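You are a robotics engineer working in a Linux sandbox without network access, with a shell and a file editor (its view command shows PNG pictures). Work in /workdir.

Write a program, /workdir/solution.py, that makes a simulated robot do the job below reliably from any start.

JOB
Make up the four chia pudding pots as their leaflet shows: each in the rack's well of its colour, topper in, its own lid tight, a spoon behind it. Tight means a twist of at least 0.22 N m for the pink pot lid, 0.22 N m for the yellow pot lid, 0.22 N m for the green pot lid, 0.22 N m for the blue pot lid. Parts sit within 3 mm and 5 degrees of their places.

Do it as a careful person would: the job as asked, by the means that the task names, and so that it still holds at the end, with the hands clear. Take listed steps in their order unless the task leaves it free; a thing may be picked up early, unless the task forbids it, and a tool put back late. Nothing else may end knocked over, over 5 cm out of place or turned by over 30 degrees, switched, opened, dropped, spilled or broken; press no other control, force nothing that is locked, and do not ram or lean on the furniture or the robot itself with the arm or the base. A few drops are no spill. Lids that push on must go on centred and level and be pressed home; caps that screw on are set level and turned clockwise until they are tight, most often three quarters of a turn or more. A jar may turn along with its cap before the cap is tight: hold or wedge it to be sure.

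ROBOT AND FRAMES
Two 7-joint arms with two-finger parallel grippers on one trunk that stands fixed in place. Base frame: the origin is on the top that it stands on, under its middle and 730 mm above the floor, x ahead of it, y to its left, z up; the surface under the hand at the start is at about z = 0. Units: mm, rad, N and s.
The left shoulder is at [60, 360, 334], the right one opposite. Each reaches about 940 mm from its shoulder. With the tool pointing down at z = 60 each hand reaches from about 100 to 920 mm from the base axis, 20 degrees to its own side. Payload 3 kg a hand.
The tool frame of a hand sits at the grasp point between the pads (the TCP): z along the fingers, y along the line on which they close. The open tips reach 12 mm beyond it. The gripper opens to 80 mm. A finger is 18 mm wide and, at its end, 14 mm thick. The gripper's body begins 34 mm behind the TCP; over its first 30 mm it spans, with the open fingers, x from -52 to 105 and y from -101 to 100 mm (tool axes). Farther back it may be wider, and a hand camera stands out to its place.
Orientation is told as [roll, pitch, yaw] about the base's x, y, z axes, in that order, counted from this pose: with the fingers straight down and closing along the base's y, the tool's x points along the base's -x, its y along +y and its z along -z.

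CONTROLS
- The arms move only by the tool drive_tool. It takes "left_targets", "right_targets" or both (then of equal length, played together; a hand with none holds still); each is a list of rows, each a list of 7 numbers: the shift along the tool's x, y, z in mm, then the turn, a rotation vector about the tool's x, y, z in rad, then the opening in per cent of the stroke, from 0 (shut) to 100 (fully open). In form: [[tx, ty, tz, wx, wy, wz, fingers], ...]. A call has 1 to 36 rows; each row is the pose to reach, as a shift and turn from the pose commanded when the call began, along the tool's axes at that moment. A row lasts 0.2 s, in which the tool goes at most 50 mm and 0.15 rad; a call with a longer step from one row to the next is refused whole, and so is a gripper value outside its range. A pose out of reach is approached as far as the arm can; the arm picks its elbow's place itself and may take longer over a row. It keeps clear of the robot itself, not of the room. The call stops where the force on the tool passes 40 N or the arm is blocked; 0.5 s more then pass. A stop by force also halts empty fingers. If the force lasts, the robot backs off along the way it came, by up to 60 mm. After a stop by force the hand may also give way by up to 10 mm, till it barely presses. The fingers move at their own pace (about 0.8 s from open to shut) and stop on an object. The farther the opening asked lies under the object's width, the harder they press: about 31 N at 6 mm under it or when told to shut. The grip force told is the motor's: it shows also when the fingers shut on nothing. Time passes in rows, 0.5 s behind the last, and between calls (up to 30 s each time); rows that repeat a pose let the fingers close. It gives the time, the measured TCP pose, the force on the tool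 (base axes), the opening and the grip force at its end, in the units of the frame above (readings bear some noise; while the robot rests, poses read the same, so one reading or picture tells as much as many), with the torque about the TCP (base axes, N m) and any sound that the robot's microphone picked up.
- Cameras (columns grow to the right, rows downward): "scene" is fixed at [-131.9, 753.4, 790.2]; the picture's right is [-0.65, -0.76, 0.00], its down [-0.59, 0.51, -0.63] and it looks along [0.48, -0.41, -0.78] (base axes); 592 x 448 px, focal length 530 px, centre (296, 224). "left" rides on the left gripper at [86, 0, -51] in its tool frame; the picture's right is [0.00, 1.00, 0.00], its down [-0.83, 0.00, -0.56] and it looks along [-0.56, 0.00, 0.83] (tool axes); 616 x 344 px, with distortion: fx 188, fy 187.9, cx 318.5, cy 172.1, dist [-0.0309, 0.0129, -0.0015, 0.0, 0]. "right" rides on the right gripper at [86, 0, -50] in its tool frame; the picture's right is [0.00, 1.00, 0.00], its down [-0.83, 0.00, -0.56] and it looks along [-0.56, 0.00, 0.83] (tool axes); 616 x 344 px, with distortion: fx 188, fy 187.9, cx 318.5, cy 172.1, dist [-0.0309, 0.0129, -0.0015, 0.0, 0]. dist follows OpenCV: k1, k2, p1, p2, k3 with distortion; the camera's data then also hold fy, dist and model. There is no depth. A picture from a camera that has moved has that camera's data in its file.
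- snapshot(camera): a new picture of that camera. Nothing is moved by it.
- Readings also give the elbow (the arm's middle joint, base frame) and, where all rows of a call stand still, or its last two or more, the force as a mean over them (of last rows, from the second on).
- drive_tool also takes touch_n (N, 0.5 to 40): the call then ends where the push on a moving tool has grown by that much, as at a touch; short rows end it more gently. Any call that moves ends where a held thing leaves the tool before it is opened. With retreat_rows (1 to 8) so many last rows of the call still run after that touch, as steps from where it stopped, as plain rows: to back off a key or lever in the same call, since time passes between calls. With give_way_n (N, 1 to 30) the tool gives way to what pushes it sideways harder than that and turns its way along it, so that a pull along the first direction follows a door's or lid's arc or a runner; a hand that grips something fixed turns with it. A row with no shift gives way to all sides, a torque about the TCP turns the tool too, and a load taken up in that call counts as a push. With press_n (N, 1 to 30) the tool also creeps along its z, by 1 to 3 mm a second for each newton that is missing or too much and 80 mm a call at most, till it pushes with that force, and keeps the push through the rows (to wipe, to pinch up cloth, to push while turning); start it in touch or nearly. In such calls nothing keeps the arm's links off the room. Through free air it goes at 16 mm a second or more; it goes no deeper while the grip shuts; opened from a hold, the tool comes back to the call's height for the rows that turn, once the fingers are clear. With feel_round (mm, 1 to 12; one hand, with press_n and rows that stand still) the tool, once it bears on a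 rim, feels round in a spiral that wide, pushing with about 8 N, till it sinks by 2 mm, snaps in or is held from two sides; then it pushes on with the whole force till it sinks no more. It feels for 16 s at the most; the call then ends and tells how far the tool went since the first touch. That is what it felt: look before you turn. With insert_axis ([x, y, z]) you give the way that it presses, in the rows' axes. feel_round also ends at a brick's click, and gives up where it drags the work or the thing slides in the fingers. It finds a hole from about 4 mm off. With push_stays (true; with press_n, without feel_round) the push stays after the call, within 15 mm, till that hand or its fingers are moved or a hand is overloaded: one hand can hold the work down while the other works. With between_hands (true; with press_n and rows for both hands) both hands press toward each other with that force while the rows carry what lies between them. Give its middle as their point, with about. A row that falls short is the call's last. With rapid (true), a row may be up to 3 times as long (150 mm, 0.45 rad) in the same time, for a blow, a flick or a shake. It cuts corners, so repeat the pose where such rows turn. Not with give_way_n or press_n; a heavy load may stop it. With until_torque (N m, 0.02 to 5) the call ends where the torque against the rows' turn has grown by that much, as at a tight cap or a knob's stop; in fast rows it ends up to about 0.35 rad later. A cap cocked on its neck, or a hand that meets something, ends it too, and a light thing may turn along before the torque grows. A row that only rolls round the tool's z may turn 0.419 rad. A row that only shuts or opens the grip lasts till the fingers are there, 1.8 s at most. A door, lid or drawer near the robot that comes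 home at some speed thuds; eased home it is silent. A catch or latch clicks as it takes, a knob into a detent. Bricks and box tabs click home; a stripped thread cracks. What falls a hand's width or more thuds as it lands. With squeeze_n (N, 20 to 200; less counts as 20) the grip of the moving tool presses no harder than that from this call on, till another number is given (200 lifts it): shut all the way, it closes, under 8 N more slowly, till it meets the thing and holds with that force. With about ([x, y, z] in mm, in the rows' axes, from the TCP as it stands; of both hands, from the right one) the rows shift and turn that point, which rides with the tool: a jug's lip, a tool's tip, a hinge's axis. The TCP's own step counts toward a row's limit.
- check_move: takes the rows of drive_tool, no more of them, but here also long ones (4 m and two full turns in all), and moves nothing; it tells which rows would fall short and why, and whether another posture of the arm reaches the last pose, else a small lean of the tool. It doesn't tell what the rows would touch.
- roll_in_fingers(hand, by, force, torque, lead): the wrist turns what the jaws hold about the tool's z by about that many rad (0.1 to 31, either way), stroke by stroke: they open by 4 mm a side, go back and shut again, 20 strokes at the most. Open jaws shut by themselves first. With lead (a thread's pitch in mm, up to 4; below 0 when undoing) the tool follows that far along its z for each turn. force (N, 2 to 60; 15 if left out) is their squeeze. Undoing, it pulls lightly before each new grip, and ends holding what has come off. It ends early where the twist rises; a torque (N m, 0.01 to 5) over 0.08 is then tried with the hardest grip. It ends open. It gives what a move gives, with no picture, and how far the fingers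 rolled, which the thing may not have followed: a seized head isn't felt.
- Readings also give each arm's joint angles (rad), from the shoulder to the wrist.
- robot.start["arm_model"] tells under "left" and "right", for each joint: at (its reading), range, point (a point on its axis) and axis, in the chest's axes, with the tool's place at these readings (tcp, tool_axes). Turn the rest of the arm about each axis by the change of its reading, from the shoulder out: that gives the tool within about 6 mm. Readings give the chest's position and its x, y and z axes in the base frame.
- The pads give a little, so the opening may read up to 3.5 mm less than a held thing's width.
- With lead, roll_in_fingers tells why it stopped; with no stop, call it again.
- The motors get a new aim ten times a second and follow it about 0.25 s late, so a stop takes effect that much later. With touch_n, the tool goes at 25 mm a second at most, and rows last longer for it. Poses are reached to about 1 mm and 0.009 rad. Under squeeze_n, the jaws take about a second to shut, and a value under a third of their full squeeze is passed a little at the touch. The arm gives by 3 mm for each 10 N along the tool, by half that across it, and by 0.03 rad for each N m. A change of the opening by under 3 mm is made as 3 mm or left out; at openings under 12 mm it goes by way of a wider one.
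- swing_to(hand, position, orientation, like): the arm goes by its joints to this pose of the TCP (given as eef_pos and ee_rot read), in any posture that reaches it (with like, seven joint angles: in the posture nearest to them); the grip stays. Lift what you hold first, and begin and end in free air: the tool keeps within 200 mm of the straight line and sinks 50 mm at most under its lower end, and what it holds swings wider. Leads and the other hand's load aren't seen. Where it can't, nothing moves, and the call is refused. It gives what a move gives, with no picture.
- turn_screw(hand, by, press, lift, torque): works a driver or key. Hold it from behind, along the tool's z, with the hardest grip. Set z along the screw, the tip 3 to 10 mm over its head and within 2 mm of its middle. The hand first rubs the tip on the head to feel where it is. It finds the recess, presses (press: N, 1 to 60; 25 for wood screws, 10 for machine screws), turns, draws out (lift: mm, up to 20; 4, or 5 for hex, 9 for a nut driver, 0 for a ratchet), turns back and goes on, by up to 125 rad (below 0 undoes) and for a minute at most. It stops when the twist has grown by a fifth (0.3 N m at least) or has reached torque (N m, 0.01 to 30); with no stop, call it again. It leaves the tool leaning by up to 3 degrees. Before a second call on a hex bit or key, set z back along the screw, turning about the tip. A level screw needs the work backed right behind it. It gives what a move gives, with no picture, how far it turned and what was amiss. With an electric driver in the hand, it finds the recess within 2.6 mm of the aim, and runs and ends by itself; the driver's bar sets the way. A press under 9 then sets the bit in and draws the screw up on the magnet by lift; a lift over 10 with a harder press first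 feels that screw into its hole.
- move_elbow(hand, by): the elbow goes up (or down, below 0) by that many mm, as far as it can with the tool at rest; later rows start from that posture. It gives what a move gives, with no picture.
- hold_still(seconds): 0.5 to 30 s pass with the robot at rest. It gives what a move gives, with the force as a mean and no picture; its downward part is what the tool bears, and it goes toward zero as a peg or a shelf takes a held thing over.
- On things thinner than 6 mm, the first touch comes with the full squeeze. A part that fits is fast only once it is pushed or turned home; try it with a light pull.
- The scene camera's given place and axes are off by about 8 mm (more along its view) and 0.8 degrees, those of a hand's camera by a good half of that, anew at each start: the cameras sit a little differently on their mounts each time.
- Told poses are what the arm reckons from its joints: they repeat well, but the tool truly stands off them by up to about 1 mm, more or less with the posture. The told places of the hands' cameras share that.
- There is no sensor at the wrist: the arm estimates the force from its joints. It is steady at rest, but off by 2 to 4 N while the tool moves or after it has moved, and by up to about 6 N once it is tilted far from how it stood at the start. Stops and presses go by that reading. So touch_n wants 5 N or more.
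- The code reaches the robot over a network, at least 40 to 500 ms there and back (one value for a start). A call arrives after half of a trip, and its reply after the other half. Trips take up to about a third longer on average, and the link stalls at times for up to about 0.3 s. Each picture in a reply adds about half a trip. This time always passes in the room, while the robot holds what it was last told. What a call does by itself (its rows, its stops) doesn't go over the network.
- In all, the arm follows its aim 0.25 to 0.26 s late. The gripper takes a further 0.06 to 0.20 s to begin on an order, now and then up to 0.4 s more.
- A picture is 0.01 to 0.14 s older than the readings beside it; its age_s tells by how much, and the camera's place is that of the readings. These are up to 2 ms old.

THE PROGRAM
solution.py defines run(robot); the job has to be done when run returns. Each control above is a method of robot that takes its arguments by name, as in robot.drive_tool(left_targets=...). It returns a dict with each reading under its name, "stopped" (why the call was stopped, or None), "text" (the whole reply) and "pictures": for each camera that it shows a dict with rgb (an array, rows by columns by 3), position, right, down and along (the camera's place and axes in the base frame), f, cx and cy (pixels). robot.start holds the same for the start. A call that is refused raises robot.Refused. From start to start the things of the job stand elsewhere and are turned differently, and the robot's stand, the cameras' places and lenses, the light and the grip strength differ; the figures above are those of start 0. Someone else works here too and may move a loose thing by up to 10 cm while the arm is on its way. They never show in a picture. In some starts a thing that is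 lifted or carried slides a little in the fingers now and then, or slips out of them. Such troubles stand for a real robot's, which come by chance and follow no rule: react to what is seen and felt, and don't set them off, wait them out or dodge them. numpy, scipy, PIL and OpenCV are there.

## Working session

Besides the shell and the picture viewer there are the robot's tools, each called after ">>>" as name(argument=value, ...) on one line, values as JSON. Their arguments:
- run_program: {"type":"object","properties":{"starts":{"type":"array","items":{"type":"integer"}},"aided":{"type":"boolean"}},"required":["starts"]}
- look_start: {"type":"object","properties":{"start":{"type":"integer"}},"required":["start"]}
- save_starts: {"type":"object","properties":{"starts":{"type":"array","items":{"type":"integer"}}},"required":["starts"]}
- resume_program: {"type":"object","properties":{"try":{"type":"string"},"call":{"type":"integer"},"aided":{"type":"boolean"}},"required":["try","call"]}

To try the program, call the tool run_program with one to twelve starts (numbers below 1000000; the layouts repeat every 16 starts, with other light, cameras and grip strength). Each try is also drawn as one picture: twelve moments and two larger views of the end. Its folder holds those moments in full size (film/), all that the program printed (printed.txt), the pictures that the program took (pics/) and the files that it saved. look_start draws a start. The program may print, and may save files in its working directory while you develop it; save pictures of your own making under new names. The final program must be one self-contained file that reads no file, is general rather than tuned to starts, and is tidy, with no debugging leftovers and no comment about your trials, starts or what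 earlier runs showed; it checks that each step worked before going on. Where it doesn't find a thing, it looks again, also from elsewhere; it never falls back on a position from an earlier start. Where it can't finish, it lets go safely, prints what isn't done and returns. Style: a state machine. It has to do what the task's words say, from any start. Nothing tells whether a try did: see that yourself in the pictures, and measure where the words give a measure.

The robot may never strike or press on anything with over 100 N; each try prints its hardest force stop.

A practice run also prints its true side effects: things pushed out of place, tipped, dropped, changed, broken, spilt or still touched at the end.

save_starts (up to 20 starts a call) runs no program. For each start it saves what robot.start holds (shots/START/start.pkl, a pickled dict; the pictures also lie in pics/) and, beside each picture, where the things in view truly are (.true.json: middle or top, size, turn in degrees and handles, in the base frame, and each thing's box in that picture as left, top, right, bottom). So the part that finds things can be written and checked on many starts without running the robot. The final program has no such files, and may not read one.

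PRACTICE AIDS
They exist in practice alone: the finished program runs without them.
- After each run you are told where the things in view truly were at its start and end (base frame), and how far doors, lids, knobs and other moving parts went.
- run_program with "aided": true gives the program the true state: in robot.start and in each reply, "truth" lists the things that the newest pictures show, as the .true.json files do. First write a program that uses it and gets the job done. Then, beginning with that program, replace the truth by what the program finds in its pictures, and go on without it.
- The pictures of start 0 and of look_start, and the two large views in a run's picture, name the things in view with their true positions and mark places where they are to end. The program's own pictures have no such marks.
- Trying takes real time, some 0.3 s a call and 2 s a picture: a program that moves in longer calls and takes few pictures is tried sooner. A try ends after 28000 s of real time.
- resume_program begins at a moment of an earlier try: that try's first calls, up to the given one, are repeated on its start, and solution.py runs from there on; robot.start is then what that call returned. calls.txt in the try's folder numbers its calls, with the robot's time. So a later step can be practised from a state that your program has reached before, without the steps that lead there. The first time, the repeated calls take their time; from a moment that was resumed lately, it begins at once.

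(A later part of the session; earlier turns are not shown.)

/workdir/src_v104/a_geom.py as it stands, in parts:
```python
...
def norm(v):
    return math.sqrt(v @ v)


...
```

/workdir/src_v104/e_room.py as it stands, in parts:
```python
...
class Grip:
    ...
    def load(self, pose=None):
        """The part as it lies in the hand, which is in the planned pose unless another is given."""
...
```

>>> run_program(starts=[1165,1166,1167,1168,1169,1170,1171,1172,1173,1174,1175,1176])

```text
start 1165: the program ran to its end; ended at 1737 s after 791 calls; force stops 2, the hardest at 40 N; side effects: none; picture: runs/104_start1165/film.png
truly, at the start (base frame, mm): white pot rack middle [334.0, 347.0, 20.0], turned -90.0 degrees; pink pudding pot middle [330.0, 36.0, 39.0], turned -97.0 degrees; strawberry topper middle [119.0, 66.0, 13.0], turned -91.0 degrees; bamboo spoon middle [470.0, 419.0, 20.0], turned 90.0 degrees; yellow pudding pot middle [457.0, 559.0, 39.0], turned -106.0 degrees; granola topper middle [114.0, 486.0, 13.0], turned -91.0 degrees; bamboo spoon middle [470.0, 373.0, 20.0], turned 90.0 degrees; green pudding pot middle [365.0, 673.0, 39.0], turned -68.0 degrees; strawberry topper middle [363.0, 576.0, 13.0], turned 120.0 degrees; bamboo spoon middle [470.0, 327.0, 20.0], turned 90.0 degrees; blue pudding pot middle [488.0, 185.0, 39.0], turned -116.0 degrees; granola topper middle [397.0, 117.0, 13.0], turned -175.0 degrees; bamboo spoon middle [470.0, 281.0, 20.0], turned 90.0 degrees; pink pot lid middle [217.0, 541.0, 14.0], turned -28.0 degrees; yellow pot lid middle [185.0, 162.0, 14.0], turned -79.0 degrees; green pot lid middle [498.0, 11.0, 14.0], turned 98.0 degrees
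truly, at the end (base frame, mm): white pot rack middle [336.0, 348.0, 20.0], turned -90.0 degrees; pink pudding pot middle [321.0, 478.0, 45.0], turned -126.0 degrees; strawberry topper middle [322.0, 306.0, 84.0], turned 127.0 degrees; bamboo spoon middle [377.0, 478.0, 66.0], turned 89.0 degrees; yellow pudding pot middle [321.0, 392.0, 45.0], turned -78.0 degrees; granola topper middle [321.0, 220.0, 84.0], turned 61.0 degrees; bamboo spoon middle [376.0, 392.0, 66.0], turned 91.0 degrees; green pudding pot middle [321.0, 306.0, 45.0], turned 52.0 degrees; strawberry topper middle [321.0, 478.0, 84.0], turned -18.0 degrees; bamboo spoon middle [376.0, 305.0, 66.0], turned 90.0 degrees; blue pudding pot middle [321.0, 220.0, 45.0], turned -65.0 degrees; granola topper middle [321.0, 392.0, 84.0], turned -17.0 degrees; bamboo spoon middle [376.0, 219.0, 66.0], turned 90.0 degrees; pink pot lid middle [321.0, 478.0, 86.0], turned 76.0 degrees; yellow pot lid middle [321.0, 392.0, 86.0], turned 42.0 degrees; green pot lid middle [321.0, 306.0, 86.0], turned 179.0 degrees
pink pot in its well: the fingers closed to 0 mm instead of on the pink pot
All four pots are made up.

start 1166: the program ran to its end; ended at 1596 s after 729 calls; force stops 0; side effects: none; picture: runs/104_start1166/film.png
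truly, at the start (base frame, mm): white pot rack middle [323.0, 350.0, 20.0], turned -90.0 degrees; pink pudding pot middle [331.0, 32.0, 39.0], turned -91.0 degrees; strawberry topper middle [149.0, 45.0, 13.0], turned -81.0 degrees; bamboo spoon middle [456.0, 421.0, 20.0], turned 91.0 degrees; yellow pudding pot middle [464.0, 571.0, 39.0], turned -64.0 degrees; granola topper middle [180.0, 489.0, 13.0], turned -67.0 degrees; bamboo spoon middle [457.0, 375.0, 20.0], turned 91.0 degrees; green pudding pot middle [368.0, 661.0, 39.0], turned -68.0 degrees; strawberry topper middle [209.0, 572.0, 13.0], turned -88.0 degrees; bamboo spoon middle [458.0, 329.0, 20.0], turned 91.0 degrees; blue pudding pot middle [457.0, 195.0, 39.0], turned -102.0 degrees; granola topper middle [330.0, 110.0, 13.0], turned -73.0 degrees; bamboo spoon middle [458.0, 283.0, 20.0], turned 91.0 degrees; pink pot lid middle [141.0, 664.0, 14.0], turned -64.0 degrees; green pot lid middle [524.0, 76.0, 14.0], turned -30.0 degrees; blue pot lid middle [486.0, 658.0, 14.0], turned -76.0 degrees
truly, at the end (base frame, mm): white pot rack middle [327.0, 351.0, 20.0], turned -90.0 degrees; pink pudding pot middle [312.0, 480.0, 45.0], turned 134.0 degrees; strawberry topper middle [312.0, 481.0, 84.0], turned -117.0 degrees; bamboo spoon middle [367.0, 395.0, 66.0], turned 90.0 degrees; yellow pudding pot middle [312.0, 395.0, 45.0], turned 135.0 degrees; granola topper middle [313.0, 222.0, 84.0], turned 48.0 degrees; bamboo spoon middle [367.0, 481.0, 66.0], turned 90.0 degrees; green pudding pot middle [312.0, 309.0, 45.0], turned 85.0 degrees; strawberry topper middle [312.0, 309.0, 84.0], turned 69.0 degrees; bamboo spoon middle [368.0, 309.0, 66.0], turned 91.0 degrees; blue pudding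 pot middle [313.0, 222.0, 45.0], turned 123.0 degrees; granola topper middle [312.0, 394.0, 84.0], turned -113.0 degrees; bamboo spoon middle [368.0, 223.0, 66.0], turned 91.0 degrees; pink pot lid middle [312.0, 480.0, 86.0], turned 54.0 degrees; yellow pot lid middle [312.0, 395.0, 86.0], turned 167.0 degrees; green pot lid middle [312.0, 309.0, 86.0], turned 173.0 degrees
All four pots are made up.

start 1167: the program ran to its end; ended at 1459 s after 778 calls; force stops 0; side effects: none; picture: runs/104_start1167/film.png
truly, at the start (base frame, mm): white pot rack middle [300.0, 50.0, 20.0], turned -89.0 degrees; pink pudding pot middle [325.0, -255.0, 39.0], turned -90.0 degrees; strawberry topper middle [177.0, -263.0, 13.0], turned 40.0 degrees; bamboo spoon middle [463.0, 152.0, 20.0], turned 77.0 degrees; yellow pudding pot middle [415.0, 266.0, 39.0], turned -102.0 degrees; granola topper middle [134.0, 144.0, 13.0], turned -55.0 degrees; bamboo spoon middle [453.0, 107.0, 20.0], turned 77.0 degrees; green pudding pot middle [324.0, 363.0, 39.0], turned -69.0 degrees; strawberry topper middle [327.0, 276.0, 13.0], turned -109.0 degrees; bamboo spoon middle [442.0, 62.0, 20.0], turned 77.0 degrees; blue pudding pot middle [443.0, -121.0, 39.0], turned -94.0 degrees; granola topper middle [343.0, -172.0, 13.0], turned 108.0 degrees; bamboo spoon middle [432.0, 17.0, 20.0], turned 77.0 degrees; pink pot lid middle [220.0, 345.0, 14.0], turned -96.0 degrees; yellow pot lid middle [185.0, -146.0, 14.0], turned -118.0 degrees; green pot lid middle [505.0, -279.0, 14.0], turned -67.0 degrees
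truly, at the end (base frame, mm): white pot rack middle [303.0, 49.0, 20.0], turned -90.0 degrees; pink pudding pot middle [288.0, 179.0, 45.0], turned 132.0 degrees; strawberry topper middle [288.0, 7.0, 84.0], turned -155.0 degrees; bamboo spoon middle [344.0, -80.0, 66.0], turned 91.0 degrees; yellow pudding pot middle [288.0, 93.0, 45.0], turned 162.0 degrees; granola topper middle [290.0, -80.0, 84.0], turned -149.0 degrees; bamboo spoon middle [344.0, 7.0, 66.0], turned 90.0 degrees; green pudding pot middle [288.0, 7.0, 45.0], turned 67.0 degrees; strawberry topper middle [287.0, 179.0, 84.0], turned -177.0 degrees; bamboo spoon middle [343.0, 93.0, 66.0], turned 90.0 degrees; blue pudding pot middle [290.0, -80.0, 45.0], turned 145.0 degrees; granola topper middle [288.0, 93.0, 84.0], turned 53.0 degrees; bamboo spoon middle [343.0, 179.0, 66.0], turned 91.0 degrees; pink pot lid middle [288.0, 179.0, 86.0], turned 28.0 degrees; yellow pot lid middle [288.0, 93.0, 86.0], turned 39.0 degrees; green pot lid middle [288.0, 7.0, 86.0], turned 112.0 degrees
topper in the green pot: the fingers closed to 0 mm instead of on the strawberry topper
All four pots are made up.

start 1168: the program ran to its end; ended at 1546 s after 864 calls; force stops 1, the hardest at 40 N; side effects: none; picture: runs/104_start1168/film.png
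truly, at the start (base frame, mm): white pot rack middle [323.0, 250.0, 20.0], turned -90.0 degrees; pink pudding pot middle [370.0, -64.0, 39.0], turned -104.0 degrees; bamboo spoon middle [471.0, 319.0, 20.0], turned 90.0 degrees; yellow pudding pot middle [442.0, 415.0, 39.0], turned -78.0 degrees; granola topper middle [213.0, 480.0, 13.0], turned -117.0 degrees; bamboo spoon middle [471.0, 273.0, 20.0], turned 90.0 degrees; green pudding pot middle [310.0, 547.0, 39.0], turned 106.0 degrees; strawberry topper middle [345.0, 470.0, 13.0], turned -93.0 degrees; bamboo spoon middle [471.0, 227.0, 20.0], turned 90.0 degrees; blue pudding pot middle [429.0, 97.0, 39.0], turned -107.0 degrees; granola topper middle [323.0, 11.0, 13.0], turned -89.0 degrees; bamboo spoon middle [471.0, 181.0, 20.0], turned 90.0 degrees; pink pot lid middle [100.0, 504.0, 14.0], turned -139.0 degrees; green pot lid middle [506.0, -87.0, 14.0], turned 72.0 degrees; blue pot lid middle [460.0, 560.0, 14.0], turned -71.0 degrees; silver pole middle [413.0, -160.0, 80.0], turned -90.0 degrees
truly, at the end (base frame, mm): white pot rack middle [326.0, 249.0, 20.0], turned -91.0 degrees; pink pudding pot middle [314.0, 379.0, 45.0], turned 17.0 degrees; strawberry topper middle [311.0, 208.0, 84.0], turned -124.0 degrees; bamboo spoon middle [368.0, 292.0, 66.0], turned 89.0 degrees; yellow pudding pot middle [313.0, 293.0, 45.0], turned 137.0 degrees; granola topper middle [310.0, 120.0, 84.0], turned 69.0 degrees; bamboo spoon middle [369.0, 378.0, 66.0], turned 89.0 degrees; strawberry topper middle [314.0, 379.0, 84.0], turned 88.0 degrees; bamboo spoon middle [366.0, 205.0, 66.0], turned 90.0 degrees; blue pudding pot middle [310.0, 120.0, 45.0], turned 170.0 degrees; granola topper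 middle [312.0, 293.0, 84.0], turned -163.0 degrees; bamboo spoon middle [365.0, 120.0, 66.0], turned 89.0 degrees; pink pot lid middle [314.0, 379.0, 86.0], turned -36.0 degrees; yellow pot lid middle [313.0, 293.0, 86.0], turned 66.0 degrees; green pot lid middle [311.0, 207.0, 86.0], turned -49.0 degrees; blue pot lid middle [310.0, 120.0, 86.0], turned 39.0 degrees
green lid on: the fingers closed to 0 mm instead of on the green lid
All four pots are made up.

start 1169: the program ran to its end; ended at 1618 s after 789 calls; force stops 0; side effects: none; picture: runs/104_start1169/film.png
truly, at the start (base frame, mm): white pot rack middle [334.0, 148.0, 20.0], turned -90.0 degrees; pink pudding pot middle [390.0, -167.0, 39.0], turned -106.0 degrees; bamboo spoon middle [466.0, 183.0, 20.0], turned 89.0 degrees; yellow pudding pot middle [449.0, 326.0, 39.0], turned -119.0 degrees; granola topper middle [195.0, 371.0, 13.0], turned -103.0 degrees; bamboo spoon middle [465.0, 137.0, 20.0], turned 89.0 degrees; green pudding pot middle [377.0, 461.0, 39.0], turned -89.0 degrees; strawberry topper middle [227.0, 295.0, 13.0], turned -85.0 degrees; bamboo spoon middle [464.0, 91.0, 20.0], turned 89.0 degrees; blue pudding pot middle [478.0, -68.0, 39.0], turned -109.0 degrees; granola topper middle [347.0, -84.0, 13.0], turned -163.0 degrees; bamboo spoon middle [463.0, 45.0, 20.0], turned 89.0 degrees; pink pot lid middle [198.0, 465.0, 14.0], turned -78.0 degrees; yellow pot lid middle [240.0, -107.0, 14.0], turned -66.0 degrees; green pot lid middle [470.0, -173.0, 14.0], turned 0.0 degrees; blue pot lid middle [554.0, 466.0, 14.0], turned -102.0 degrees
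truly, at the end (base frame, mm): white pot rack middle [337.0, 146.0, 20.0], turned -90.0 degrees; pink pudding pot middle [321.0, 276.0, 45.0], turned 23.0 degrees; strawberry topper middle [322.0, 103.0, 84.0], turned 86.0 degrees; bamboo spoon middle [376.0, 276.0, 66.0], turned 90.0 degrees; yellow pudding pot middle [322.0, 189.0, 45.0], turned 83.0 degrees; granola topper middle [323.0, 17.0, 84.0], turned 58.0 degrees; bamboo spoon middle [377.0, 189.0, 66.0], turned 91.0 degrees; green pudding pot middle [322.0, 103.0, 45.0], turned 95.0 degrees; strawberry topper middle [322.0, 276.0, 84.0], turned 125.0 degrees; bamboo spoon middle [378.0, 17.0, 66.0], turned 91.0 degrees; blue pudding pot middle [323.0, 17.0, 45.0], turned 103.0 degrees; granola topper middle [322.0, 189.0, 84.0], turned 90.0 degrees; bamboo spoon middle [377.0, 104.0, 66.0], turned 91.0 degrees; pink pot lid middle [321.0, 276.0, 86.0], turned 101.0 degrees; yellow pot lid middle [322.0, 189.0, 86.0], turned -1.0 degrees; green pot lid middle [322.0, 103.0, 86.0], turned -154.0 degrees
pink lid on: the fingers met something beside the pink lid
All four pots are made up.

start 1170: the program ran to its end; ended at 1413 s after 755 calls; force stops 1, the hardest at 40 N; side effects: none; picture: runs/104_start1170/film.png
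truly, at the start (base frame, mm): white pot rack middle [272.0, 51.0, 20.0], turned -89.0 degrees; pink pudding pot middle [300.0, -273.0, 39.0], turned -83.0 degrees; strawberry topper middle [81.0, -221.0, 13.0], turned -115.0 degrees; bamboo spoon middle [421.0, 119.0, 20.0], turned 90.0 degrees; yellow pudding pot middle [399.0, 185.0, 39.0], turned -94.0 degrees; granola topper middle [50.0, 153.0, 13.0], turned -94.0 degrees; bamboo spoon middle [421.0, 73.0, 20.0], turned 90.0 degrees; green pudding pot middle [270.0, 363.0, 39.0], turned -152.0 degrees; strawberry topper middle [151.0, 137.0, 13.0], turned -80.0 degrees; bamboo spoon middle [421.0, 27.0, 20.0], turned 90.0 degrees; blue pudding pot middle [436.0, -142.0, 39.0], turned -96.0 degrees; granola topper middle [345.0, -196.0, 13.0], turned -92.0 degrees; bamboo spoon middle [421.0, -19.0, 20.0], turned 90.0 degrees; pink pot lid middle [161.0, 250.0, 14.0], turned -168.0 degrees; yellow pot lid middle [199.0, -205.0, 14.0], turned -123.0 degrees; green pot lid middle [458.0, -279.0, 14.0], turned -88.0 degrees
truly, at the end (base frame, mm): white pot rack middle [275.0, 49.0, 20.0], turned -89.0 degrees; pink pudding pot middle [258.0, 177.0, 45.0], turned 98.0 degrees; strawberry topper middle [259.0, 178.0, 84.0], turned 105.0 degrees; bamboo spoon middle [313.0, 179.0, 66.0], turned 91.0 degrees; yellow pudding pot middle [260.0, 91.0, 45.0], turned 176.0 degrees; granola topper middle [263.0, -81.0, 84.0], turned 122.0 degrees; bamboo spoon middle [315.0, 92.0, 66.0], turned 91.0 degrees; green pudding pot middle [261.0, 5.0, 45.0], turned 36.0 degrees; strawberry topper middle [261.0, 5.0, 84.0], turned -112.0 degrees; bamboo spoon middle [318.0, -79.0, 66.0], turned 91.0 degrees; blue pudding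 pot middle [262.0, -81.0, 45.0], turned 100.0 degrees; granola topper middle [259.0, 92.0, 84.0], turned -122.0 degrees; bamboo spoon middle [316.0, 6.0, 66.0], turned 91.0 degrees; pink pot lid middle [258.0, 177.0, 86.0], turned 14.0 degrees; yellow pot lid middle [260.0, 91.0, 86.0], turned -9.0 degrees; green pot lid middle [261.0, 5.0, 86.0], turned 93.0 degrees
All four pots are made up.

start 1171: the program ran to its end; ended at 1735 s after 772 calls; force stops 0; side effects: none; picture: runs/104_start1171/film.png
truly, at the start (base frame, mm): white pot rack middle [323.0, 150.0, 20.0], turned -90.0 degrees; pink pudding pot middle [320.0, -150.0, 39.0], turned -79.0 degrees; strawberry topper middle [115.0, -89.0, 13.0], turned -64.0 degrees; bamboo spoon middle [457.0, 176.0, 20.0], turned 89.0 degrees; yellow pudding pot middle [478.0, 306.0, 39.0], turned -102.0 degrees; bamboo spoon middle [457.0, 130.0, 20.0], turned 89.0 degrees; green pudding pot middle [326.0, 476.0, 39.0], turned 101.0 degrees; strawberry topper middle [201.0, 332.0, 13.0], turned -74.0 degrees; bamboo spoon middle [456.0, 84.0, 20.0], turned 89.0 degrees; blue pudding pot middle [460.0, -53.0, 39.0], turned -94.0 degrees; granola topper middle [384.0, -67.0, 13.0], turned -101.0 degrees; bamboo spoon middle [456.0, 38.0, 20.0], turned 89.0 degrees; pink pot lid middle [193.0, 431.0, 14.0], turned -27.0 degrees; green pot lid middle [515.0, -184.0, 14.0], turned -111.0 degrees; blue pot lid middle [445.0, 406.0, 14.0], turned -114.0 degrees; silver pole middle [413.0, -260.0, 80.0], turned -90.0 degrees
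truly, at the end (base frame, mm): white pot rack middle [326.0, 147.0, 20.0], turned -90.0 degrees; pink pudding pot middle [311.0, 276.0, 45.0], turned 76.0 degrees; strawberry topper middle [310.0, 104.0, 84.0], turned -118.0 degrees; bamboo spoon middle [366.0, 276.0, 66.0], turned 90.0 degrees; yellow pudding pot middle [311.0, 190.0, 45.0], turned -99.0 degrees; granola topper middle [311.0, 17.0, 84.0], turned -173.0 degrees; bamboo spoon middle [366.0, 17.0, 66.0], turned 90.0 degrees; green pudding pot middle [310.0, 104.0, 45.0], turned -66.0 degrees; strawberry topper middle [311.0, 276.0, 84.0], turned 178.0 degrees; bamboo spoon middle [366.0, 104.0, 66.0], turned 90.0 degrees; blue pudding pot middle [311.0, 17.0, 45.0], turned 133.0 degrees; granola topper middle [311.0, 190.0, 84.0], turned -172.0 degrees; bamboo spoon middle [366.0, 190.0, 66.0], turned 90.0 degrees; pink pot lid middle [311.0, 276.0, 86.0], turned 121.0 degrees; yellow pot lid middle [311.0, 190.0, 86.0], turned 52.0 degrees; green pot lid middle [310.0, 104.0, 86.0], turned 35.0 degrees
All four pots are made up.

start 1172: the program ran to its end; ended at 1497 s after 767 calls; force stops 0; side effects: none; picture: runs/104_start1172/film.png
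truly, at the start (base frame, mm): white pot rack middle [323.0, 350.0, 20.0], turned -90.0 degrees; pink pudding pot middle [392.0, 34.0, 39.0], turned -29.0 degrees; strawberry topper middle [108.0, 160.0, 13.0], turned 166.0 degrees; bamboo spoon middle [460.0, 412.0, 20.0], turned 92.0 degrees; yellow pudding pot middle [484.0, 493.0, 39.0], turned -86.0 degrees; granola topper middle [128.0, 526.0, 13.0], turned -92.0 degrees; bamboo spoon middle [462.0, 366.0, 20.0], turned 92.0 degrees; green pudding pot middle [341.0, 666.0, 39.0], turned -91.0 degrees; strawberry topper middle [363.0, 589.0, 13.0], turned -66.0 degrees; bamboo spoon middle [463.0, 320.0, 20.0], turned 92.0 degrees; blue pudding pot middle [444.0, 184.0, 39.0], turned -60.0 degrees; granola topper middle [353.0, 135.0, 13.0], turned -93.0 degrees; bamboo spoon middle [464.0, 274.0, 20.0], turned 92.0 degrees; pink pot lid middle [152.0, 626.0, 14.0], turned -82.0 degrees; yellow pot lid middle [185.0, 243.0, 14.0], turned -100.0 degrees; green pot lid middle [499.0, 51.0, 14.0], turned -70.0 degrees
truly, at the end (base frame, mm): white pot rack middle [326.0, 352.0, 20.0], turned -90.0 degrees; pink pudding pot middle [312.0, 482.0, 45.0], turned -176.0 degrees; strawberry topper middle [312.0, 310.0, 84.0], turned 70.0 degrees; bamboo spoon middle [368.0, 481.0, 66.0], turned 90.0 degrees; yellow pudding pot middle [312.0, 396.0, 45.0], turned -24.0 degrees; granola topper middle [311.0, 223.0, 84.0], turned 77.0 degrees; bamboo spoon middle [367.0, 396.0, 66.0], turned 90.0 degrees; green pudding pot middle [312.0, 310.0, 45.0], turned -5.0 degrees; strawberry topper middle [313.0, 482.0, 84.0], turned 178.0 degrees; bamboo spoon middle [366.0, 223.0, 66.0], turned 90.0 degrees; blue pudding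 pot middle [311.0, 224.0, 45.0], turned 172.0 degrees; granola topper middle [312.0, 397.0, 84.0], turned -129.0 degrees; bamboo spoon middle [367.0, 310.0, 66.0], turned 90.0 degrees; pink pot lid middle [312.0, 482.0, 86.0], turned 35.0 degrees; yellow pot lid middle [312.0, 396.0, 86.0], turned 105.0 degrees; green pot lid middle [312.0, 310.0, 86.0], turned 57.0 degrees
green pot in its well: the fingers met something beside the green pot
All four pots are made up.

start 1173: the program ran to its end; ended at 1397 s after 732 calls; force stops 0; side effects: none; picture: runs/104_start1173/film.png
truly, at the start (base frame, mm): white pot rack middle [323.0, 50.0, 20.0], turned -90.0 degrees; pink pudding pot middle [360.0, -259.0, 39.0], turned -105.0 degrees; strawberry topper middle [154.0, -242.0, 13.0], turned -107.0 degrees; bamboo spoon middle [467.0, 124.0, 20.0], turned 83.0 degrees; yellow pudding pot middle [494.0, 216.0, 39.0], turned -113.0 degrees; granola topper middle [186.0, 226.0, 13.0], turned -123.0 degrees; bamboo spoon middle [461.0, 79.0, 20.0], turned 83.0 degrees; green pudding pot middle [347.0, 357.0, 39.0], turned -94.0 degrees; strawberry topper middle [325.0, 285.0, 13.0], turned -90.0 degrees; bamboo spoon middle [456.0, 33.0, 20.0], turned 83.0 degrees; blue pudding pot middle [424.0, -115.0, 39.0], turned -67.0 degrees; granola topper middle [330.0, -174.0, 13.0], turned -86.0 degrees; bamboo spoon middle [450.0, -13.0, 20.0], turned 83.0 degrees; pink pot lid middle [233.0, 368.0, 14.0], turned -80.0 degrees; yellow pot lid middle [219.0, -96.0, 14.0], turned -97.0 degrees; green pot lid middle [552.0, -267.0, 14.0], turned -115.0 degrees
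truly, at the end (base frame, mm): white pot rack middle [324.0, 49.0, 20.0], turned -90.0 degrees; pink pudding pot middle [310.0, 177.0, 45.0], turned 120.0 degrees; strawberry topper middle [310.0, 6.0, 84.0], turned 136.0 degrees; bamboo spoon middle [364.0, -81.0, 66.0], turned 90.0 degrees; yellow pudding pot middle [309.0, 92.0, 45.0], turned -162.0 degrees; granola topper middle [310.0, -81.0, 84.0], turned 111.0 degrees; bamboo spoon middle [365.0, 92.0, 66.0], turned 90.0 degrees; green pudding pot middle [309.0, 6.0, 45.0], turned -29.0 degrees; strawberry topper middle [310.0, 177.0, 84.0], turned -177.0 degrees; bamboo spoon middle [365.0, 5.0, 66.0], turned 90.0 degrees; blue pudding pot middle [309.0, -81.0, 45.0], turned -163.0 degrees; granola topper middle [309.0, 92.0, 84.0], turned 169.0 degrees; bamboo spoon middle [365.0, 177.0, 66.0], turned 90.0 degrees; pink pot lid middle [310.0, 177.0, 86.0], turned 37.0 degrees; yellow pot lid middle [309.0, 92.0, 86.0], turned 111.0 degrees; green pot lid middle [309.0, 6.0, 86.0], turned 130.0 degrees
All four pots are made up.

start 1174: the program ran to its end; ended at 1693 s after 821 calls; force stops 0; side effects: none; picture: runs/104_start1174/film.png
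truly, at the start (base frame, mm): white pot rack middle [314.0, 152.0, 20.0], turned -91.0 degrees; pink pudding pot middle [346.0, -154.0, 39.0], turned -79.0 degrees; strawberry topper middle [169.0, -140.0, 13.0], turned 91.0 degrees; bamboo spoon middle [473.0, 203.0, 20.0], turned 88.0 degrees; yellow pudding pot middle [491.0, 304.0, 39.0], turned -74.0 degrees; granola topper middle [181.0, 267.0, 13.0], turned -94.0 degrees; bamboo spoon middle [471.0, 157.0, 20.0], turned 88.0 degrees; green pudding pot middle [393.0, 454.0, 39.0], turned -62.0 degrees; strawberry topper middle [313.0, 402.0, 13.0], turned -90.0 degrees; bamboo spoon middle [469.0, 111.0, 20.0], turned 88.0 degrees; blue pudding pot middle [501.0, -45.0, 39.0], turned -92.0 degrees; granola topper middle [330.0, -73.0, 13.0], turned -92.0 degrees; bamboo spoon middle [467.0, 65.0, 20.0], turned 88.0 degrees; pink pot lid middle [212.0, 469.0, 14.0], turned -92.0 degrees; yellow pot lid middle [164.0, -47.0, 14.0], turned -73.0 degrees; green pot lid middle [477.0, -153.0, 14.0], turned -85.0 degrees
truly, at the end (base frame, mm): white pot rack middle [320.0, 151.0, 20.0], turned -91.0 degrees; pink pudding pot middle [308.0, 281.0, 45.0], turned 72.0 degrees; strawberry topper middle [305.0, 108.0, 84.0], turned -19.0 degrees; bamboo spoon middle [359.0, 107.0, 66.0], turned 89.0 degrees; yellow pudding pot middle [306.0, 194.0, 45.0], turned -62.0 degrees; granola topper middle [302.0, 21.0, 84.0], turned 151.0 degrees; bamboo spoon middle [361.0, 193.0, 66.0], turned 89.0 degrees; green pudding pot middle [304.0, 108.0, 45.0], turned 129.0 degrees; strawberry topper middle [307.0, 280.0, 84.0], turned 100.0 degrees; bamboo spoon middle [357.0, 20.0, 66.0], turned 89.0 degrees; blue pudding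 pot middle [302.0, 22.0, 45.0], turned 113.0 degrees; granola topper middle [306.0, 194.0, 84.0], turned -118.0 degrees; bamboo spoon middle [363.0, 279.0, 66.0], turned 88.0 degrees; pink pot lid middle [308.0, 281.0, 86.0], turned -40.0 degrees; yellow pot lid middle [306.0, 194.0, 86.0], turned 33.0 degrees; green pot lid middle [304.0, 108.0, 86.0], turned 109.0 degrees
All four pots are made up.

start 1175: the program ran to its end; ended at 1790 s after 881 calls; force stops 0; side effects: none; picture: runs/104_start1175/film.png
truly, at the start (base frame, mm): white pot rack middle [273.0, 100.0, 20.0], turned -90.0 degrees; pink pudding pot middle [271.0, -204.0, 39.0], turned -111.0 degrees; strawberry topper middle [89.0, -203.0, 13.0], turned -65.0 degrees; bamboo spoon middle [421.0, 191.0, 20.0], turned 87.0 degrees; yellow pudding pot middle [407.0, 286.0, 39.0], turned -120.0 degrees; granola topper middle [72.0, 212.0, 13.0], turned -61.0 degrees; bamboo spoon middle [419.0, 145.0, 20.0], turned 87.0 degrees; green pudding pot middle [306.0, 407.0, 39.0], turned -61.0 degrees; strawberry topper middle [165.0, 243.0, 13.0], turned -76.0 degrees; bamboo spoon middle [416.0, 99.0, 20.0], turned 87.0 degrees; blue pudding pot middle [436.0, -60.0, 39.0], turned -120.0 degrees; granola topper middle [313.0, -120.0, 13.0], turned -86.0 degrees; bamboo spoon middle [414.0, 53.0, 20.0], turned 87.0 degrees; pink pot lid middle [180.0, 381.0, 14.0], turned -90.0 degrees; yellow pot lid middle [106.0, -8.0, 14.0], turned -90.0 degrees; green pot lid middle [473.0, -194.0, 14.0], turned -71.0 degrees
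truly, at the end (base frame, mm): white pot rack middle [275.0, 103.0, 20.0], turned -90.0 degrees; pink pudding pot middle [260.0, 232.0, 45.0], turned 45.0 degrees; strawberry topper middle [260.0, 60.0, 84.0], turned -179.0 degrees; bamboo spoon middle [315.0, 232.0, 66.0], turned 90.0 degrees; yellow pudding pot middle [261.0, 146.0, 45.0], turned 94.0 degrees; granola topper middle [261.0, -27.0, 84.0], turned -165.0 degrees; bamboo spoon middle [315.0, 146.0, 66.0], turned 90.0 degrees; green pudding pot middle [260.0, 60.0, 45.0], turned 127.0 degrees; strawberry topper middle [260.0, 232.0, 84.0], turned 119.0 degrees; bamboo spoon middle [315.0, 60.0, 66.0], turned 90.0 degrees; blue pudding pot middle [260.0, -27.0, 45.0], turned 85.0 degrees; granola topper middle [261.0, 146.0, 84.0], turned 167.0 degrees; bamboo spoon middle [315.0, -27.0, 66.0], turned 90.0 degrees; pink pot lid middle [260.0, 232.0, 86.0], turned 13.0 degrees; yellow pot lid middle [261.0, 146.0, 86.0], turned 146.0 degrees; green pot lid middle [260.0, 60.0, 86.0], turned 128.0 degrees
All four pots are made up.

start 1176: the program ran to its end; ended at 1790 s after 848 calls; force stops 0; side effects: none; picture: runs/104_start1176/film.png
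truly, at the start (base frame, mm): white pot rack middle [323.0, 250.0, 20.0], turned -90.0 degrees; pink pudding pot middle [333.0, -55.0, 39.0], turned -93.0 degrees; strawberry topper middle [139.0, -22.0, 13.0], turned -114.0 degrees; bamboo spoon middle [464.0, 313.0, 20.0], turned 89.0 degrees; yellow pudding pot middle [499.0, 389.0, 39.0], turned -93.0 degrees; granola topper middle [210.0, 349.0, 13.0], turned -27.0 degrees; bamboo spoon middle [464.0, 267.0, 20.0], turned 89.0 degrees; green pudding pot middle [428.0, 444.0, 39.0], turned -93.0 degrees; strawberry topper middle [343.0, 480.0, 13.0], turned -103.0 degrees; bamboo spoon middle [463.0, 221.0, 20.0], turned 89.0 degrees; blue pudding pot middle [453.0, 59.0, 39.0], turned -117.0 degrees; granola topper middle [365.0, 27.0, 13.0], turned -86.0 degrees; bamboo spoon middle [462.0, 175.0, 20.0], turned 89.0 degrees; pink pot lid middle [99.0, 513.0, 14.0], turned 67.0 degrees; green pot lid middle [548.0, -56.0, 14.0], turned -83.0 degrees; blue pot lid middle [520.0, 567.0, 14.0], turned -63.0 degrees
truly, at the end (base frame, mm): white pot rack middle [326.0, 251.0, 20.0], turned -91.0 degrees; pink pudding pot middle [314.0, 381.0, 45.0], turned 84.0 degrees; strawberry topper middle [311.0, 208.0, 84.0], turned 81.0 degrees; bamboo spoon middle [368.0, 294.0, 66.0], turned 89.0 degrees; yellow pudding pot middle [313.0, 294.0, 45.0], turned -71.0 degrees; granola topper middle [309.0, 122.0, 84.0], turned -23.0 degrees; bamboo spoon middle [369.0, 379.0, 66.0], turned 89.0 degrees; strawberry topper middle [314.0, 381.0, 84.0], turned 103.0 degrees; bamboo spoon middle [366.0, 207.0, 66.0], turned 89.0 degrees; blue pudding pot middle [310.0, 122.0, 45.0], turned 123.0 degrees; granola topper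 middle [312.0, 295.0, 84.0], turned -174.0 degrees; bamboo spoon middle [365.0, 121.0, 66.0], turned 89.0 degrees; pink pot lid middle [314.0, 381.0, 86.0], turned 176.0 degrees; yellow pot lid middle [313.0, 294.0, 86.0], turned 122.0 degrees; green pot lid middle [311.0, 208.0, 86.0], turned 173.0 degrees; blue pot lid middle [310.0, 122.0, 86.0], turned -20.0 degrees
All four pots are made up.
```

```bash
cd /workdir; cat dev/final_pics.py; cat dev/snaps.py; ls runs/104_start1165; ls runs/104_start1165/pics | tail -8; ls runs/104_start1165/film; tail -5 runs/104_start1165/calls.txt | cut -c1-200
```

```text
# final_pics.py rundir call[:x,y,z,half] ...  pictures of an untraced try by call number
import sys,glob,json,cv2,numpy as np,os
d=sys.argv[1]
calls=[int(l.split()[0]) for l in open(d+'/calls.txt') if 'snapshot' in l]
fs=sorted((f for f in glob.glob(d+'/pics/*.png') if not os.path.basename(f).startswith('000')),key=lambda f:int(os.path.basename(f).split('_')[0]))
ims=[]
for a in sys.argv[2:]:
    c,_,r=a.partition(':'); f=fs[calls.index(int(c))]; im=cv2.imread(f); j=json.load(open(f[:-3]+'json'))
    print(c,os.path.basename(f),j['position'],j['along'],j['right'])
    if r:
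        v=np.array(list(map(float,r.split(',')))); p=v[:3]-j['position']; z=p@j['along']
        u,w=j['cx']+j['f']*(p@j['right'])/z,j['cy']+j['f']*(p@j['down'])/z; h=v[3]*j['f']/z; s=200/h
        im=cv2.warpAffine(im,np.array([[s,0,200-s*u],[0,s,200-s*w]]),(400,400),flags=cv2.INTER_CUBIC)
    im=(255*(im[::-1,::-1]/255.)**.75).astype(np.uint8).copy(); cv2.putText(im,c,(3,14),0,.5,(0,255,255),1); ims.append(im)
n=3 if ims[0].shape[1]==400 else 2
while len(ims)%n: ims.append(ims[0]*0)
cv2.imwrite('/workdir/v/a.png',np.vstack([np.hstack(ims[i:i+n]) for i in range(0,len(ims),n)]))
import glob,json,os,sys
d=sys.argv[1]; a,b=map(float,sys.argv[2:4])
C=[l.split() for l in open(d+'/calls.txt')]
calls=[(int(c[0]),float(c[1])) for c in C if c[3]=='snapshot']
fs=sorted((f for f in glob.glob(d+'/pics/*.png') if not os.path.basename(f).startswith('000')),key=lambda f:int(os.path.basename(f).split('_')[0]))
for (c,t),f in zip(calls,fs):
    j=json.load(open(f[:-3]+'json'))
    if a<t<b: print(c,int(t),f.split('_')[-1][0],[int(x) for x in j['position']],end=' | ')
calls.txt
film
film.png
pics
printed.txt
solution.py
837_left.json
837_left.png
841_left.json
841_left.png
847_left.json
847_left.png
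851_left.json
851_left.png
00_0s.png
01_45s.png
02_125s.png
03_188s.png
04_275s.png
05_434s.png
06_598s.png
07_914s.png
08_1072s.png
09_1255s.png
10_1556s.png
11_1737s.png
787 1726.3 s snapshot
788 1729.1 s check_move
789 1734.6 s drive_tool
790 1736.2 s move_elbow
791 1736.6 s snapshot
```

```bash
cd /workdir; cat > dev/blue.py <<'EOF'
# blue.py prefix start:x,y ...   the last close view of the blue pot in each try
import sys,glob,json,cv2,numpy as np,os
ims=[]
for a in sys.argv[2:]:
    s,_,r=a.partition(':'); d='/workdir/runs/%s_start%s'%(sys.argv[1],s); P=np.array([*map(float,r.split(',')),70.])
    fs=sorted(glob.glob(d+'/pics/*.png'),key=lambda f:int(os.path.basename(f).split('_')[0]))[-9:]
    def sc(f):
        j=json.load(open(f[:-3]+'json')); p=P-j['position']; z=p@j['along']
        u,w=j['f']*(p@j['right'])/z,j['f']*(p@j['down'])/z
        return np.linalg.norm(p)+(1e3 if z<0 or abs(u)>240 or not -140<w<70 else 0)
    f=min(fs,key=sc); j=json.load(open(f[:-3]+'json')); im=cv2.imread(f); p=P-j['position']; z=p@j['along']
    u,w=j['cx']+j['f']*(p@j['right'])/z,j['cy']+j['f']*(p@j['down'])/z; h=110*j['f']/z; k=160/h
    im=cv2.warpAffine(im,np.array([[k,0,160-k*u],[0,k,160-k*w]]),(320,320),flags=cv2.INTER_CUBIC)
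    im=(255*(im[::-1,::-1]/255.)**.75).astype(np.uint8).copy(); cv2.putText(im,s,(3,14),0,.5,(0,255,255),1); ims.append(im)
while len(ims)%4: ims.append(ims[0]*0)
cv2.imwrite('/workdir/v/a.png',np.vstack([np.hstack(ims[i:i+4]) for i in range(0,len(ims),4)]))
EOF
python3 dev/blue.py 104 1165:321,220 1166:313,222 1167:290,-80 1168:310,120 1169:323,17 1170:262,-81 1171:311,17 1172:311,224 1173:309,-81 1174:302,22 1175:260,-27 1176:310,122
```

```text
(no output)
```

View /workdir/v/a.png

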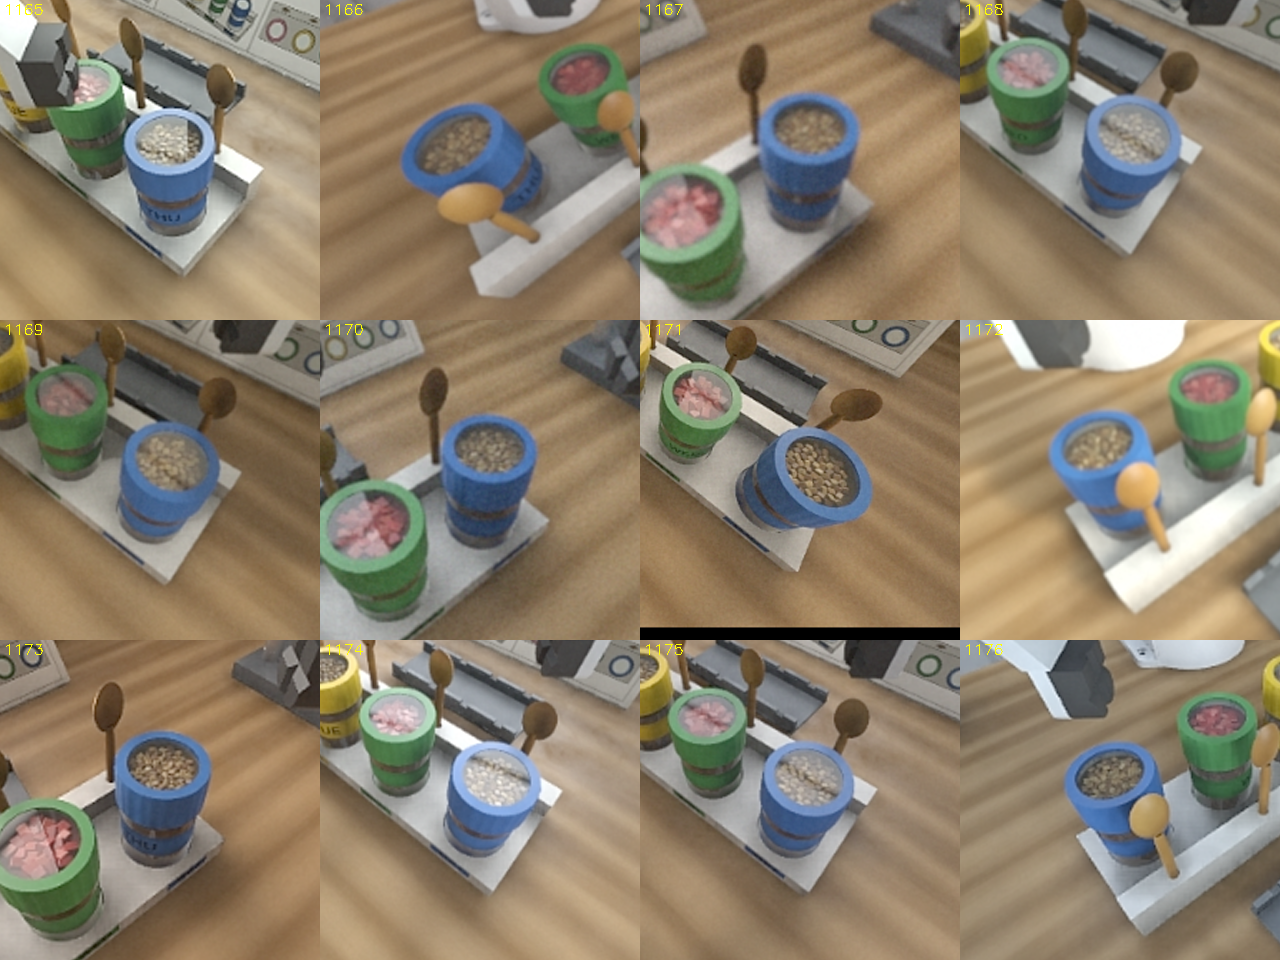

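```bash
cd /workdir; cp solution.py /workdir/src_v104/solution_built.py; python3 dev/snaps.py runs/099_start1164 100 760; echo; sed -n 1,224p src/f_job.py
```

```text
54 122 r [285, -263, 237] | 65 143 r [488, 291, 260] | 68 148 r [486, 61, 259] | 71 156 r [346, -70, 430] | 74 159 r [345, 189, 429] | 81 176 l [346, 580, 430] | 84 179 l [346, 320, 431] | 87 201 l [406, 450, 430] | 90 205 l [286, 739, 431] | 97 222 r [405, 58, 430] | 101 227 r [376, -270, 429] | 106 256 r [449, -298, 260] | 111 268 r [290, -296, 259] | 116 280 r [345, -382, 203] | 125 297 r [244, -175, 192] | 131 304 r [243, -176, 219] | 135 310 r [398, 236, 206] | 143 323 r [277, 18, 178] | 148 329 r [278, 16, 173] | 154 342 r [460, 345, 218] | 165 366 r [346, -191, 430] | 168 370 r [347, 69, 429] | 174 383 l [346, 460, 430] | 178 387 l [346, 200, 430] | 183 412 l [381, -105, 208] | 192 426 l [278, -2, 177] | 199 434 l [277, -2, 173] | 204 438 l [282, -67, 220] | 212 454 l [260, 230, 191] | 217 460 l [260, 231, 186] | 221 463 l [341, 335, 209] | 231 483 l [488, 124, 260] | 234 489 l [211, 124, 260] | 241 504 r [346, -131, 429] | 245 509 r [346, 129, 430] | 252 523 l [347, 520, 431] | 255 527 l [346, 260, 431] | 258 541 l [408, 389, 431] | 261 545 l [288, 680, 430] | 267 559 r [406, -1, 427] | 270 562 r [377, -330, 429] | 274 582 r [343, 230, 261] | 278 586 r [382, 162, 260] | 283 614 r [398, 122, 159] | 293 632 r [347, -71, 430] | 297 636 r [346, 188, 428] | 304 652 l [347, 579, 430] | 307 655 l [346, 320, 431] | 310 670 l [406, 450, 431] | 314 674 l [287, 739, 431] | 321 691 r [405, 58, 430] | 324 695 r [375, -270, 430] | 328 715 r [338, 195, 259] | 332 719 r [375, 126, 260] | 337 730 r [346, -190, 429] | 340 733 r [346, 69, 430] | 346 746 l [347, 460, 431] | 350 751 l [346, 200, 431] | 
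# ---------------------------------------------------------------------------------------------
# Looking about
# ---------------------------------------------------------------------------------------------

LOOKING_DOWN = rad(34)
SURVEY_VIEWS = (("right", 390, -130), ("right", 390, 130), ("left", 390, 520), ("left", 390, 260))
SPARE_VIEWS = (("left", 450, 390), ("left", 330, 680), ("right", 450, 0), ("right", 420, -330))
SURVEY_SHIFTS = (0, 60, -60)
VIEW_YAWS, VIEW_LEANS = np.radians([-140, -40, 0, 40, 140, 180]), np.radians([-32, -16, 0, 16, 32])
TABLE_MIDDLE, TABLE_HALF = vec(330, 170), vec(320, 620)
ANY_WAY_UP = [rot_z(rad(yaw)) @ rot_y(rad(tilt)) for tilt in range(0, 181, 45) for yaw in range(0, 360, 45)
              if tilt % 180 or not yaw]
ASTRAY_SPREAD = vec(15, 15, 15, 0.5, 0.5, 0.5)


class Crew:
    """The two arms in the room: one works while the other is parked, and both look for things."""

    def __init__(self, robot):
        self.arms = {side: Arm(robot, side) for side in ("right", "left")}
        self.room = Room(self.arms.values())
        self.parked = set()
        self.worker = self.load = None
        self.mishap = None  # where the hand was when something last went wrong
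        self.misread = None  # where a close look has not borne out the last survey

    def travel(self, arm, point, yaw, lean):
        load = self.load if arm is self.worker else None
        way = self.room.way_to(arm, point, yaw, lean, load)
        if way is None and load is None:
            arm.swing_home()
            way = self.room.way_to(arm, point, yaw, lean)
        if way is None:
            raise Trouble(f"the {arm.side} arm finds no way")
        arm.travel(way)

    def park(self, arm):
        if arm not in self.parked:
            self.travel(arm, arm.home, arm.bearing(arm.home), 0)
            self.parked.add(arm)

    def make_way_for(self, arm):
        for other in self.arms.values():
            if other is not arm:
                self.park(other)
        self.parked.discard(arm)
        self.worker = arm

    def go(self, arm, point, yaw, lean):
        self.make_way_for(arm)
        self.travel(arm, point, yaw, lean)

    def view_from(self, side, x, y):
        arm = self.arms[side]
        self.go(arm, vec(x, y, 340), 0, LOOKING_DOWN)
        return arm.camera.snap()

    def views_of(self, place, sides):
        """Two pictures of a place from different ones of some (yaw, distance) sides, the nearer the better."""
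        options, yaws, pictures = [], [], []
        for arm, (yaw, away), lean in product(self.arms.values(), sides, VIEW_LEANS):
            axes = attitude(yaw, lean)
            point = at_height(place - away * heading(yaw), 260) - axes @ arm.camera.seat[0]
            cost = self.room.cost(arm, [point], axes, FULL_OPENING, least_margin=8)
            aside = abs(math.atan2(away, 260 - place[2]) + lean - LOOKING_DOWN)
            options.append((cost + 10 * aside + 0.1 * away + 20 * (arm in self.parked), arm, point, yaw, lean))
        for cost, arm, point, yaw, lean in sorted(options, key=lambda option: option[0]):
            if len(pictures) < 2 and cost < math.inf and all(abs(wrap(yaw - taken)) > 1 for taken in yaws):
                self.make_way_for(arm)
                arm.opening = FULL_OPENING
                if arm.arrives(self.room.way_to(arm, point, yaw, lean)):
                    yaws.append(yaw)
                    pictures.append(arm.camera.snap())
        if not pictures:
            raise Trouble("no hand can go to look")
        return pictures

    def calibrate(self, arm, pictures):
        """Learn a camera's error and colour cast from the rack, seen from three sides."""
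        rack, camera = self.room.rack, arm.camera
        for swivel in np.radians([-90, 0, 90]) - arm.outward * rad(25):
            options = []
            for along, lean in ((along, rad(lean)) for along in range(-130, 131, 20) for lean in (10, 20, 30)):
                point = rack.point(vec(20, along, 180))
                yaw = arm.bearing(point) + swivel
                axes = attitude(yaw, lean)
                cost = 0.1 * abs(along) + 6 * lean + 0.2 * arm.intrusion(point, axes)
                options.append((min(arm.margin(point, axes), 25) - cost, tuple(point), yaw, lean))
            _, point, yaw, lean = max(options)
            self.go(arm, vec(*point), yaw, lean)
            pictures.append(camera.snap())
        own = [picture for picture in pictures if picture.camera is camera]
        fit = fit_shape(rack.outline, own, rack.place, rack.axes, rack.spread, (10, 8, 6, 4, 3, 2, 2), calibrate=True)
        if not fit.holds(0.5):
            raise Trouble(f"the {arm.side} camera does not show the rack where it was found")
        rack.take(fit)
        camera.error = fit.camera_error
        rings = {colour: rack.point(rack.well(colour) + 8 * spokes(24)) for colour in COLOURS}
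        floors = [np.vstack([picture.sample(picture.chroma(), rings[colour]) for picture in own]) - chroma
                  for colour, chroma in WELL_CHROMA.items()]
        camera.cast += np.mean([np.median(floor, 0) for floor in floors if len(floor)], 0)
        for picture in own:
            picture.renew()

    def find(self, shape, pictures, centre=TABLE_MIDDLE, half_size=TABLE_HALF):
        """Look for a thing that stands on the table, and take its pose. Tells whether it was found."""
        others = self.room.blocks([shape]) if isinstance(shape, Part) else []
        fits = []
        guesses = search(shape, pictures, centre, half_size, count=14 if others else 2)
        for place, axes in guesses + [(at_height(shape.place, 0), rot_z(shape.yaw))]:
            if all(block.distance(place + UP) > shape.radius - 8 for block in others if block.top > 1):
                fits += [fit_shape(shape.outline, pictures, place, rot_z(turn) @ axes, shape.spread)
                         for turn in shape.twins]
        fits = [fit for fit in fits if fit.holds(shape.least_support, 40) and shape.matches(pictures, fit)]
        if fits:
            shape.take(max(fits, key=lambda fit: fit.merit))
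        return bool(fits)

    def find_astray(self, part, pictures, centre, half_size, heights):
        """Look for a part that lies any way up, perhaps on other things. Tells whether it was found."""
        part.astray = True
        middles = [middle for cue, z in product(part.patches, heights)
                   for middle, _ in search(Patch(cue), pictures, centre, vec(half_size, half_size), z, count=3)]
        fits = []
        for middle, axes in product(middles + [part.middle], ANY_WAY_UP):
            near = sorted(pictures, key=lambda picture: norm(picture.eye - middle))[:2]
            guess = middle - part.height / 2 * axes[:, 2]
            fit = fit_shape(part.outline, near, guess, axes, ASTRAY_SPREAD, (12, 8, 5, 3, 2))
            if fit.tilt > rad(165) and fit.place[2] < part.height + 8:
                fit = fit_shape(part.outline, near, at_height(fit.place, part.height), rot_y(math.pi), part.spread)
            lies = self.room.bears(fit.place + part.body() @ fit.axes.T, part)
            if lies and fit.holds(part.least_support, 40) and part.matches(near, fit):
                fits.append(fit)
        if fits:
            part.take(max(fits, key=lambda fit: fit.merit))
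        return bool(fits)

    def confirm(self, shape, pictures):
        """Refine a thing's pose. Tells whether it still is about where it was."""
        fit = fit_shape(shape.outline, pictures, shape.place, shape.axes, shape.spread, (8, 5, 3, 2))
        there = fit.holds(shape.least_support) and shape.matches(pictures, fit)
        if there:
            shape.take(fit)
        return there

    def locate_rack(self, pictures):
        if not self.find(self.room.rack, pictures, self.room.rack.place, vec(130, 130)):
            raise Trouble("the rack is not where it was")

    def find_rack(self, pictures, spare):
        rack = self.room.rack
        while not any(self.find(rack, [picture]) for picture in pictures[::-1]):
            if not spare:
                raise Trouble("the rack is nowhere to be seen")
            pictures.append(self.view_from(*spare.pop(0)))
        for side in ("left", "right"):
            if not self.arms[side].camera.error.any():
                self.calibrate(self.arms[side], pictures)
        self.confirm(rack, pictures)

    def was_misread(self, part):
        """Whether a part seems to stand where it has just been missed: it may lie there another way up."""
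        return self.misread is not None and norm((part.place - self.misread)[:2]) < 12

    def survey(self, shift):
        """Find the rack and all that is not in it yet, from further places if need be."""
        room = self.room
        first, spare = ([(side, x, y + shift) for side, x, y in views] for views in (SURVEY_VIEWS, SPARE_VIEWS))
        pictures = [self.view_from(*view) for view in first]
        room.parts = room.rack.inside()
        room.carve(pictures)
        self.find_rack(pictures, spare)
        wanted = [room.comb] + sorted((part for part in room.kit if part not in room.parts), key=lambda p: p.astray)
        for part in room.kit:
            part.astray = False
        while True:
            for shape in list(wanted):
                if self.find(shape, pictures) and not (shape in room.kit and self.was_misread(shape)):
                    wanted.remove(shape)
                    room.parts += [shape] if isinstance(shape, Part) else shape.spoons
            if not wanted or not spare:
                break
            room.carve(pictures)
            pictures += [self.view_from(*spare.pop(0)) for _ in spare[:2]]
            room.carve(pictures)
        for part in (part for part in wanted if part in room.kit and self.mishap is not None):
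            room.parts += [part] if self.find_astray(part, pictures, self.mishap, 350, (25, 60, 95)) else []
        room.carve(pictures)
        self.misread = None


# ---------------------------------------------------------------------------------------------
# The job
# ---------------------------------------------------------------------------------------------

class State(Enum):
    SURVEY = auto()
    STAND_UP = auto()
    HAND_OVER = auto()
    MAKE_ROOM = auto()
    CHOOSE = auto()
    FETCH = auto()
    LAY_DOWN = auto()
    INSERT = auto()
    TIGHTEN = auto()
    TURN = auto()
    CHECK = auto()
    RELEASE = auto()
    SET_DOWN = auto()
    INSPECT = auto()
    FINISH = auto()
    END = auto()


@dataclass
class Step:
    """One thing to do for the pot of one colour. Stages are taken in the leaflet's order."""
    stage: int
    state: State
    shape: type
    colour: str
    text: str
    done: bool = False
    tries: int = 0
```

```bash
cd /workdir; python3 dev/final_pics.py runs/099_start1164 231:400,200,20,170 274:400,200,20,170 278:400,200,20,170 283:400,200,20,170 328:420,200,20,170 332:420,200,20,170 | cut -c1-80
```

```text
231 267_left.png [488.2, 124.4, 260.5] [-0.4304, -0.3627, -0.8265] [0.6398, -0.7
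274 313_right.png [343.1, 230.3, 261.4] [0.3129, 0.0039, -0.9498] [-0.0019, 1.0,
278 317_right.png [382.0, 162.2, 260.3] [0.1582, 0.2672, -0.9506] [-0.8636, 0.50
283 323_right.png [398.1, 122.8, 159.0] [0.1592, 0.7054, -0.6907] [-0.9751, 0.22
328 370_right.png [338.7, 195.5, 259.9] [0.3151, -0.0015, -0.949] [0.0033, 1.0, 
332 375_right.png [375.7, 126.4, 260.4] [0.1517, 0.2704, -0.9507] [-0.8641, 0.50
```

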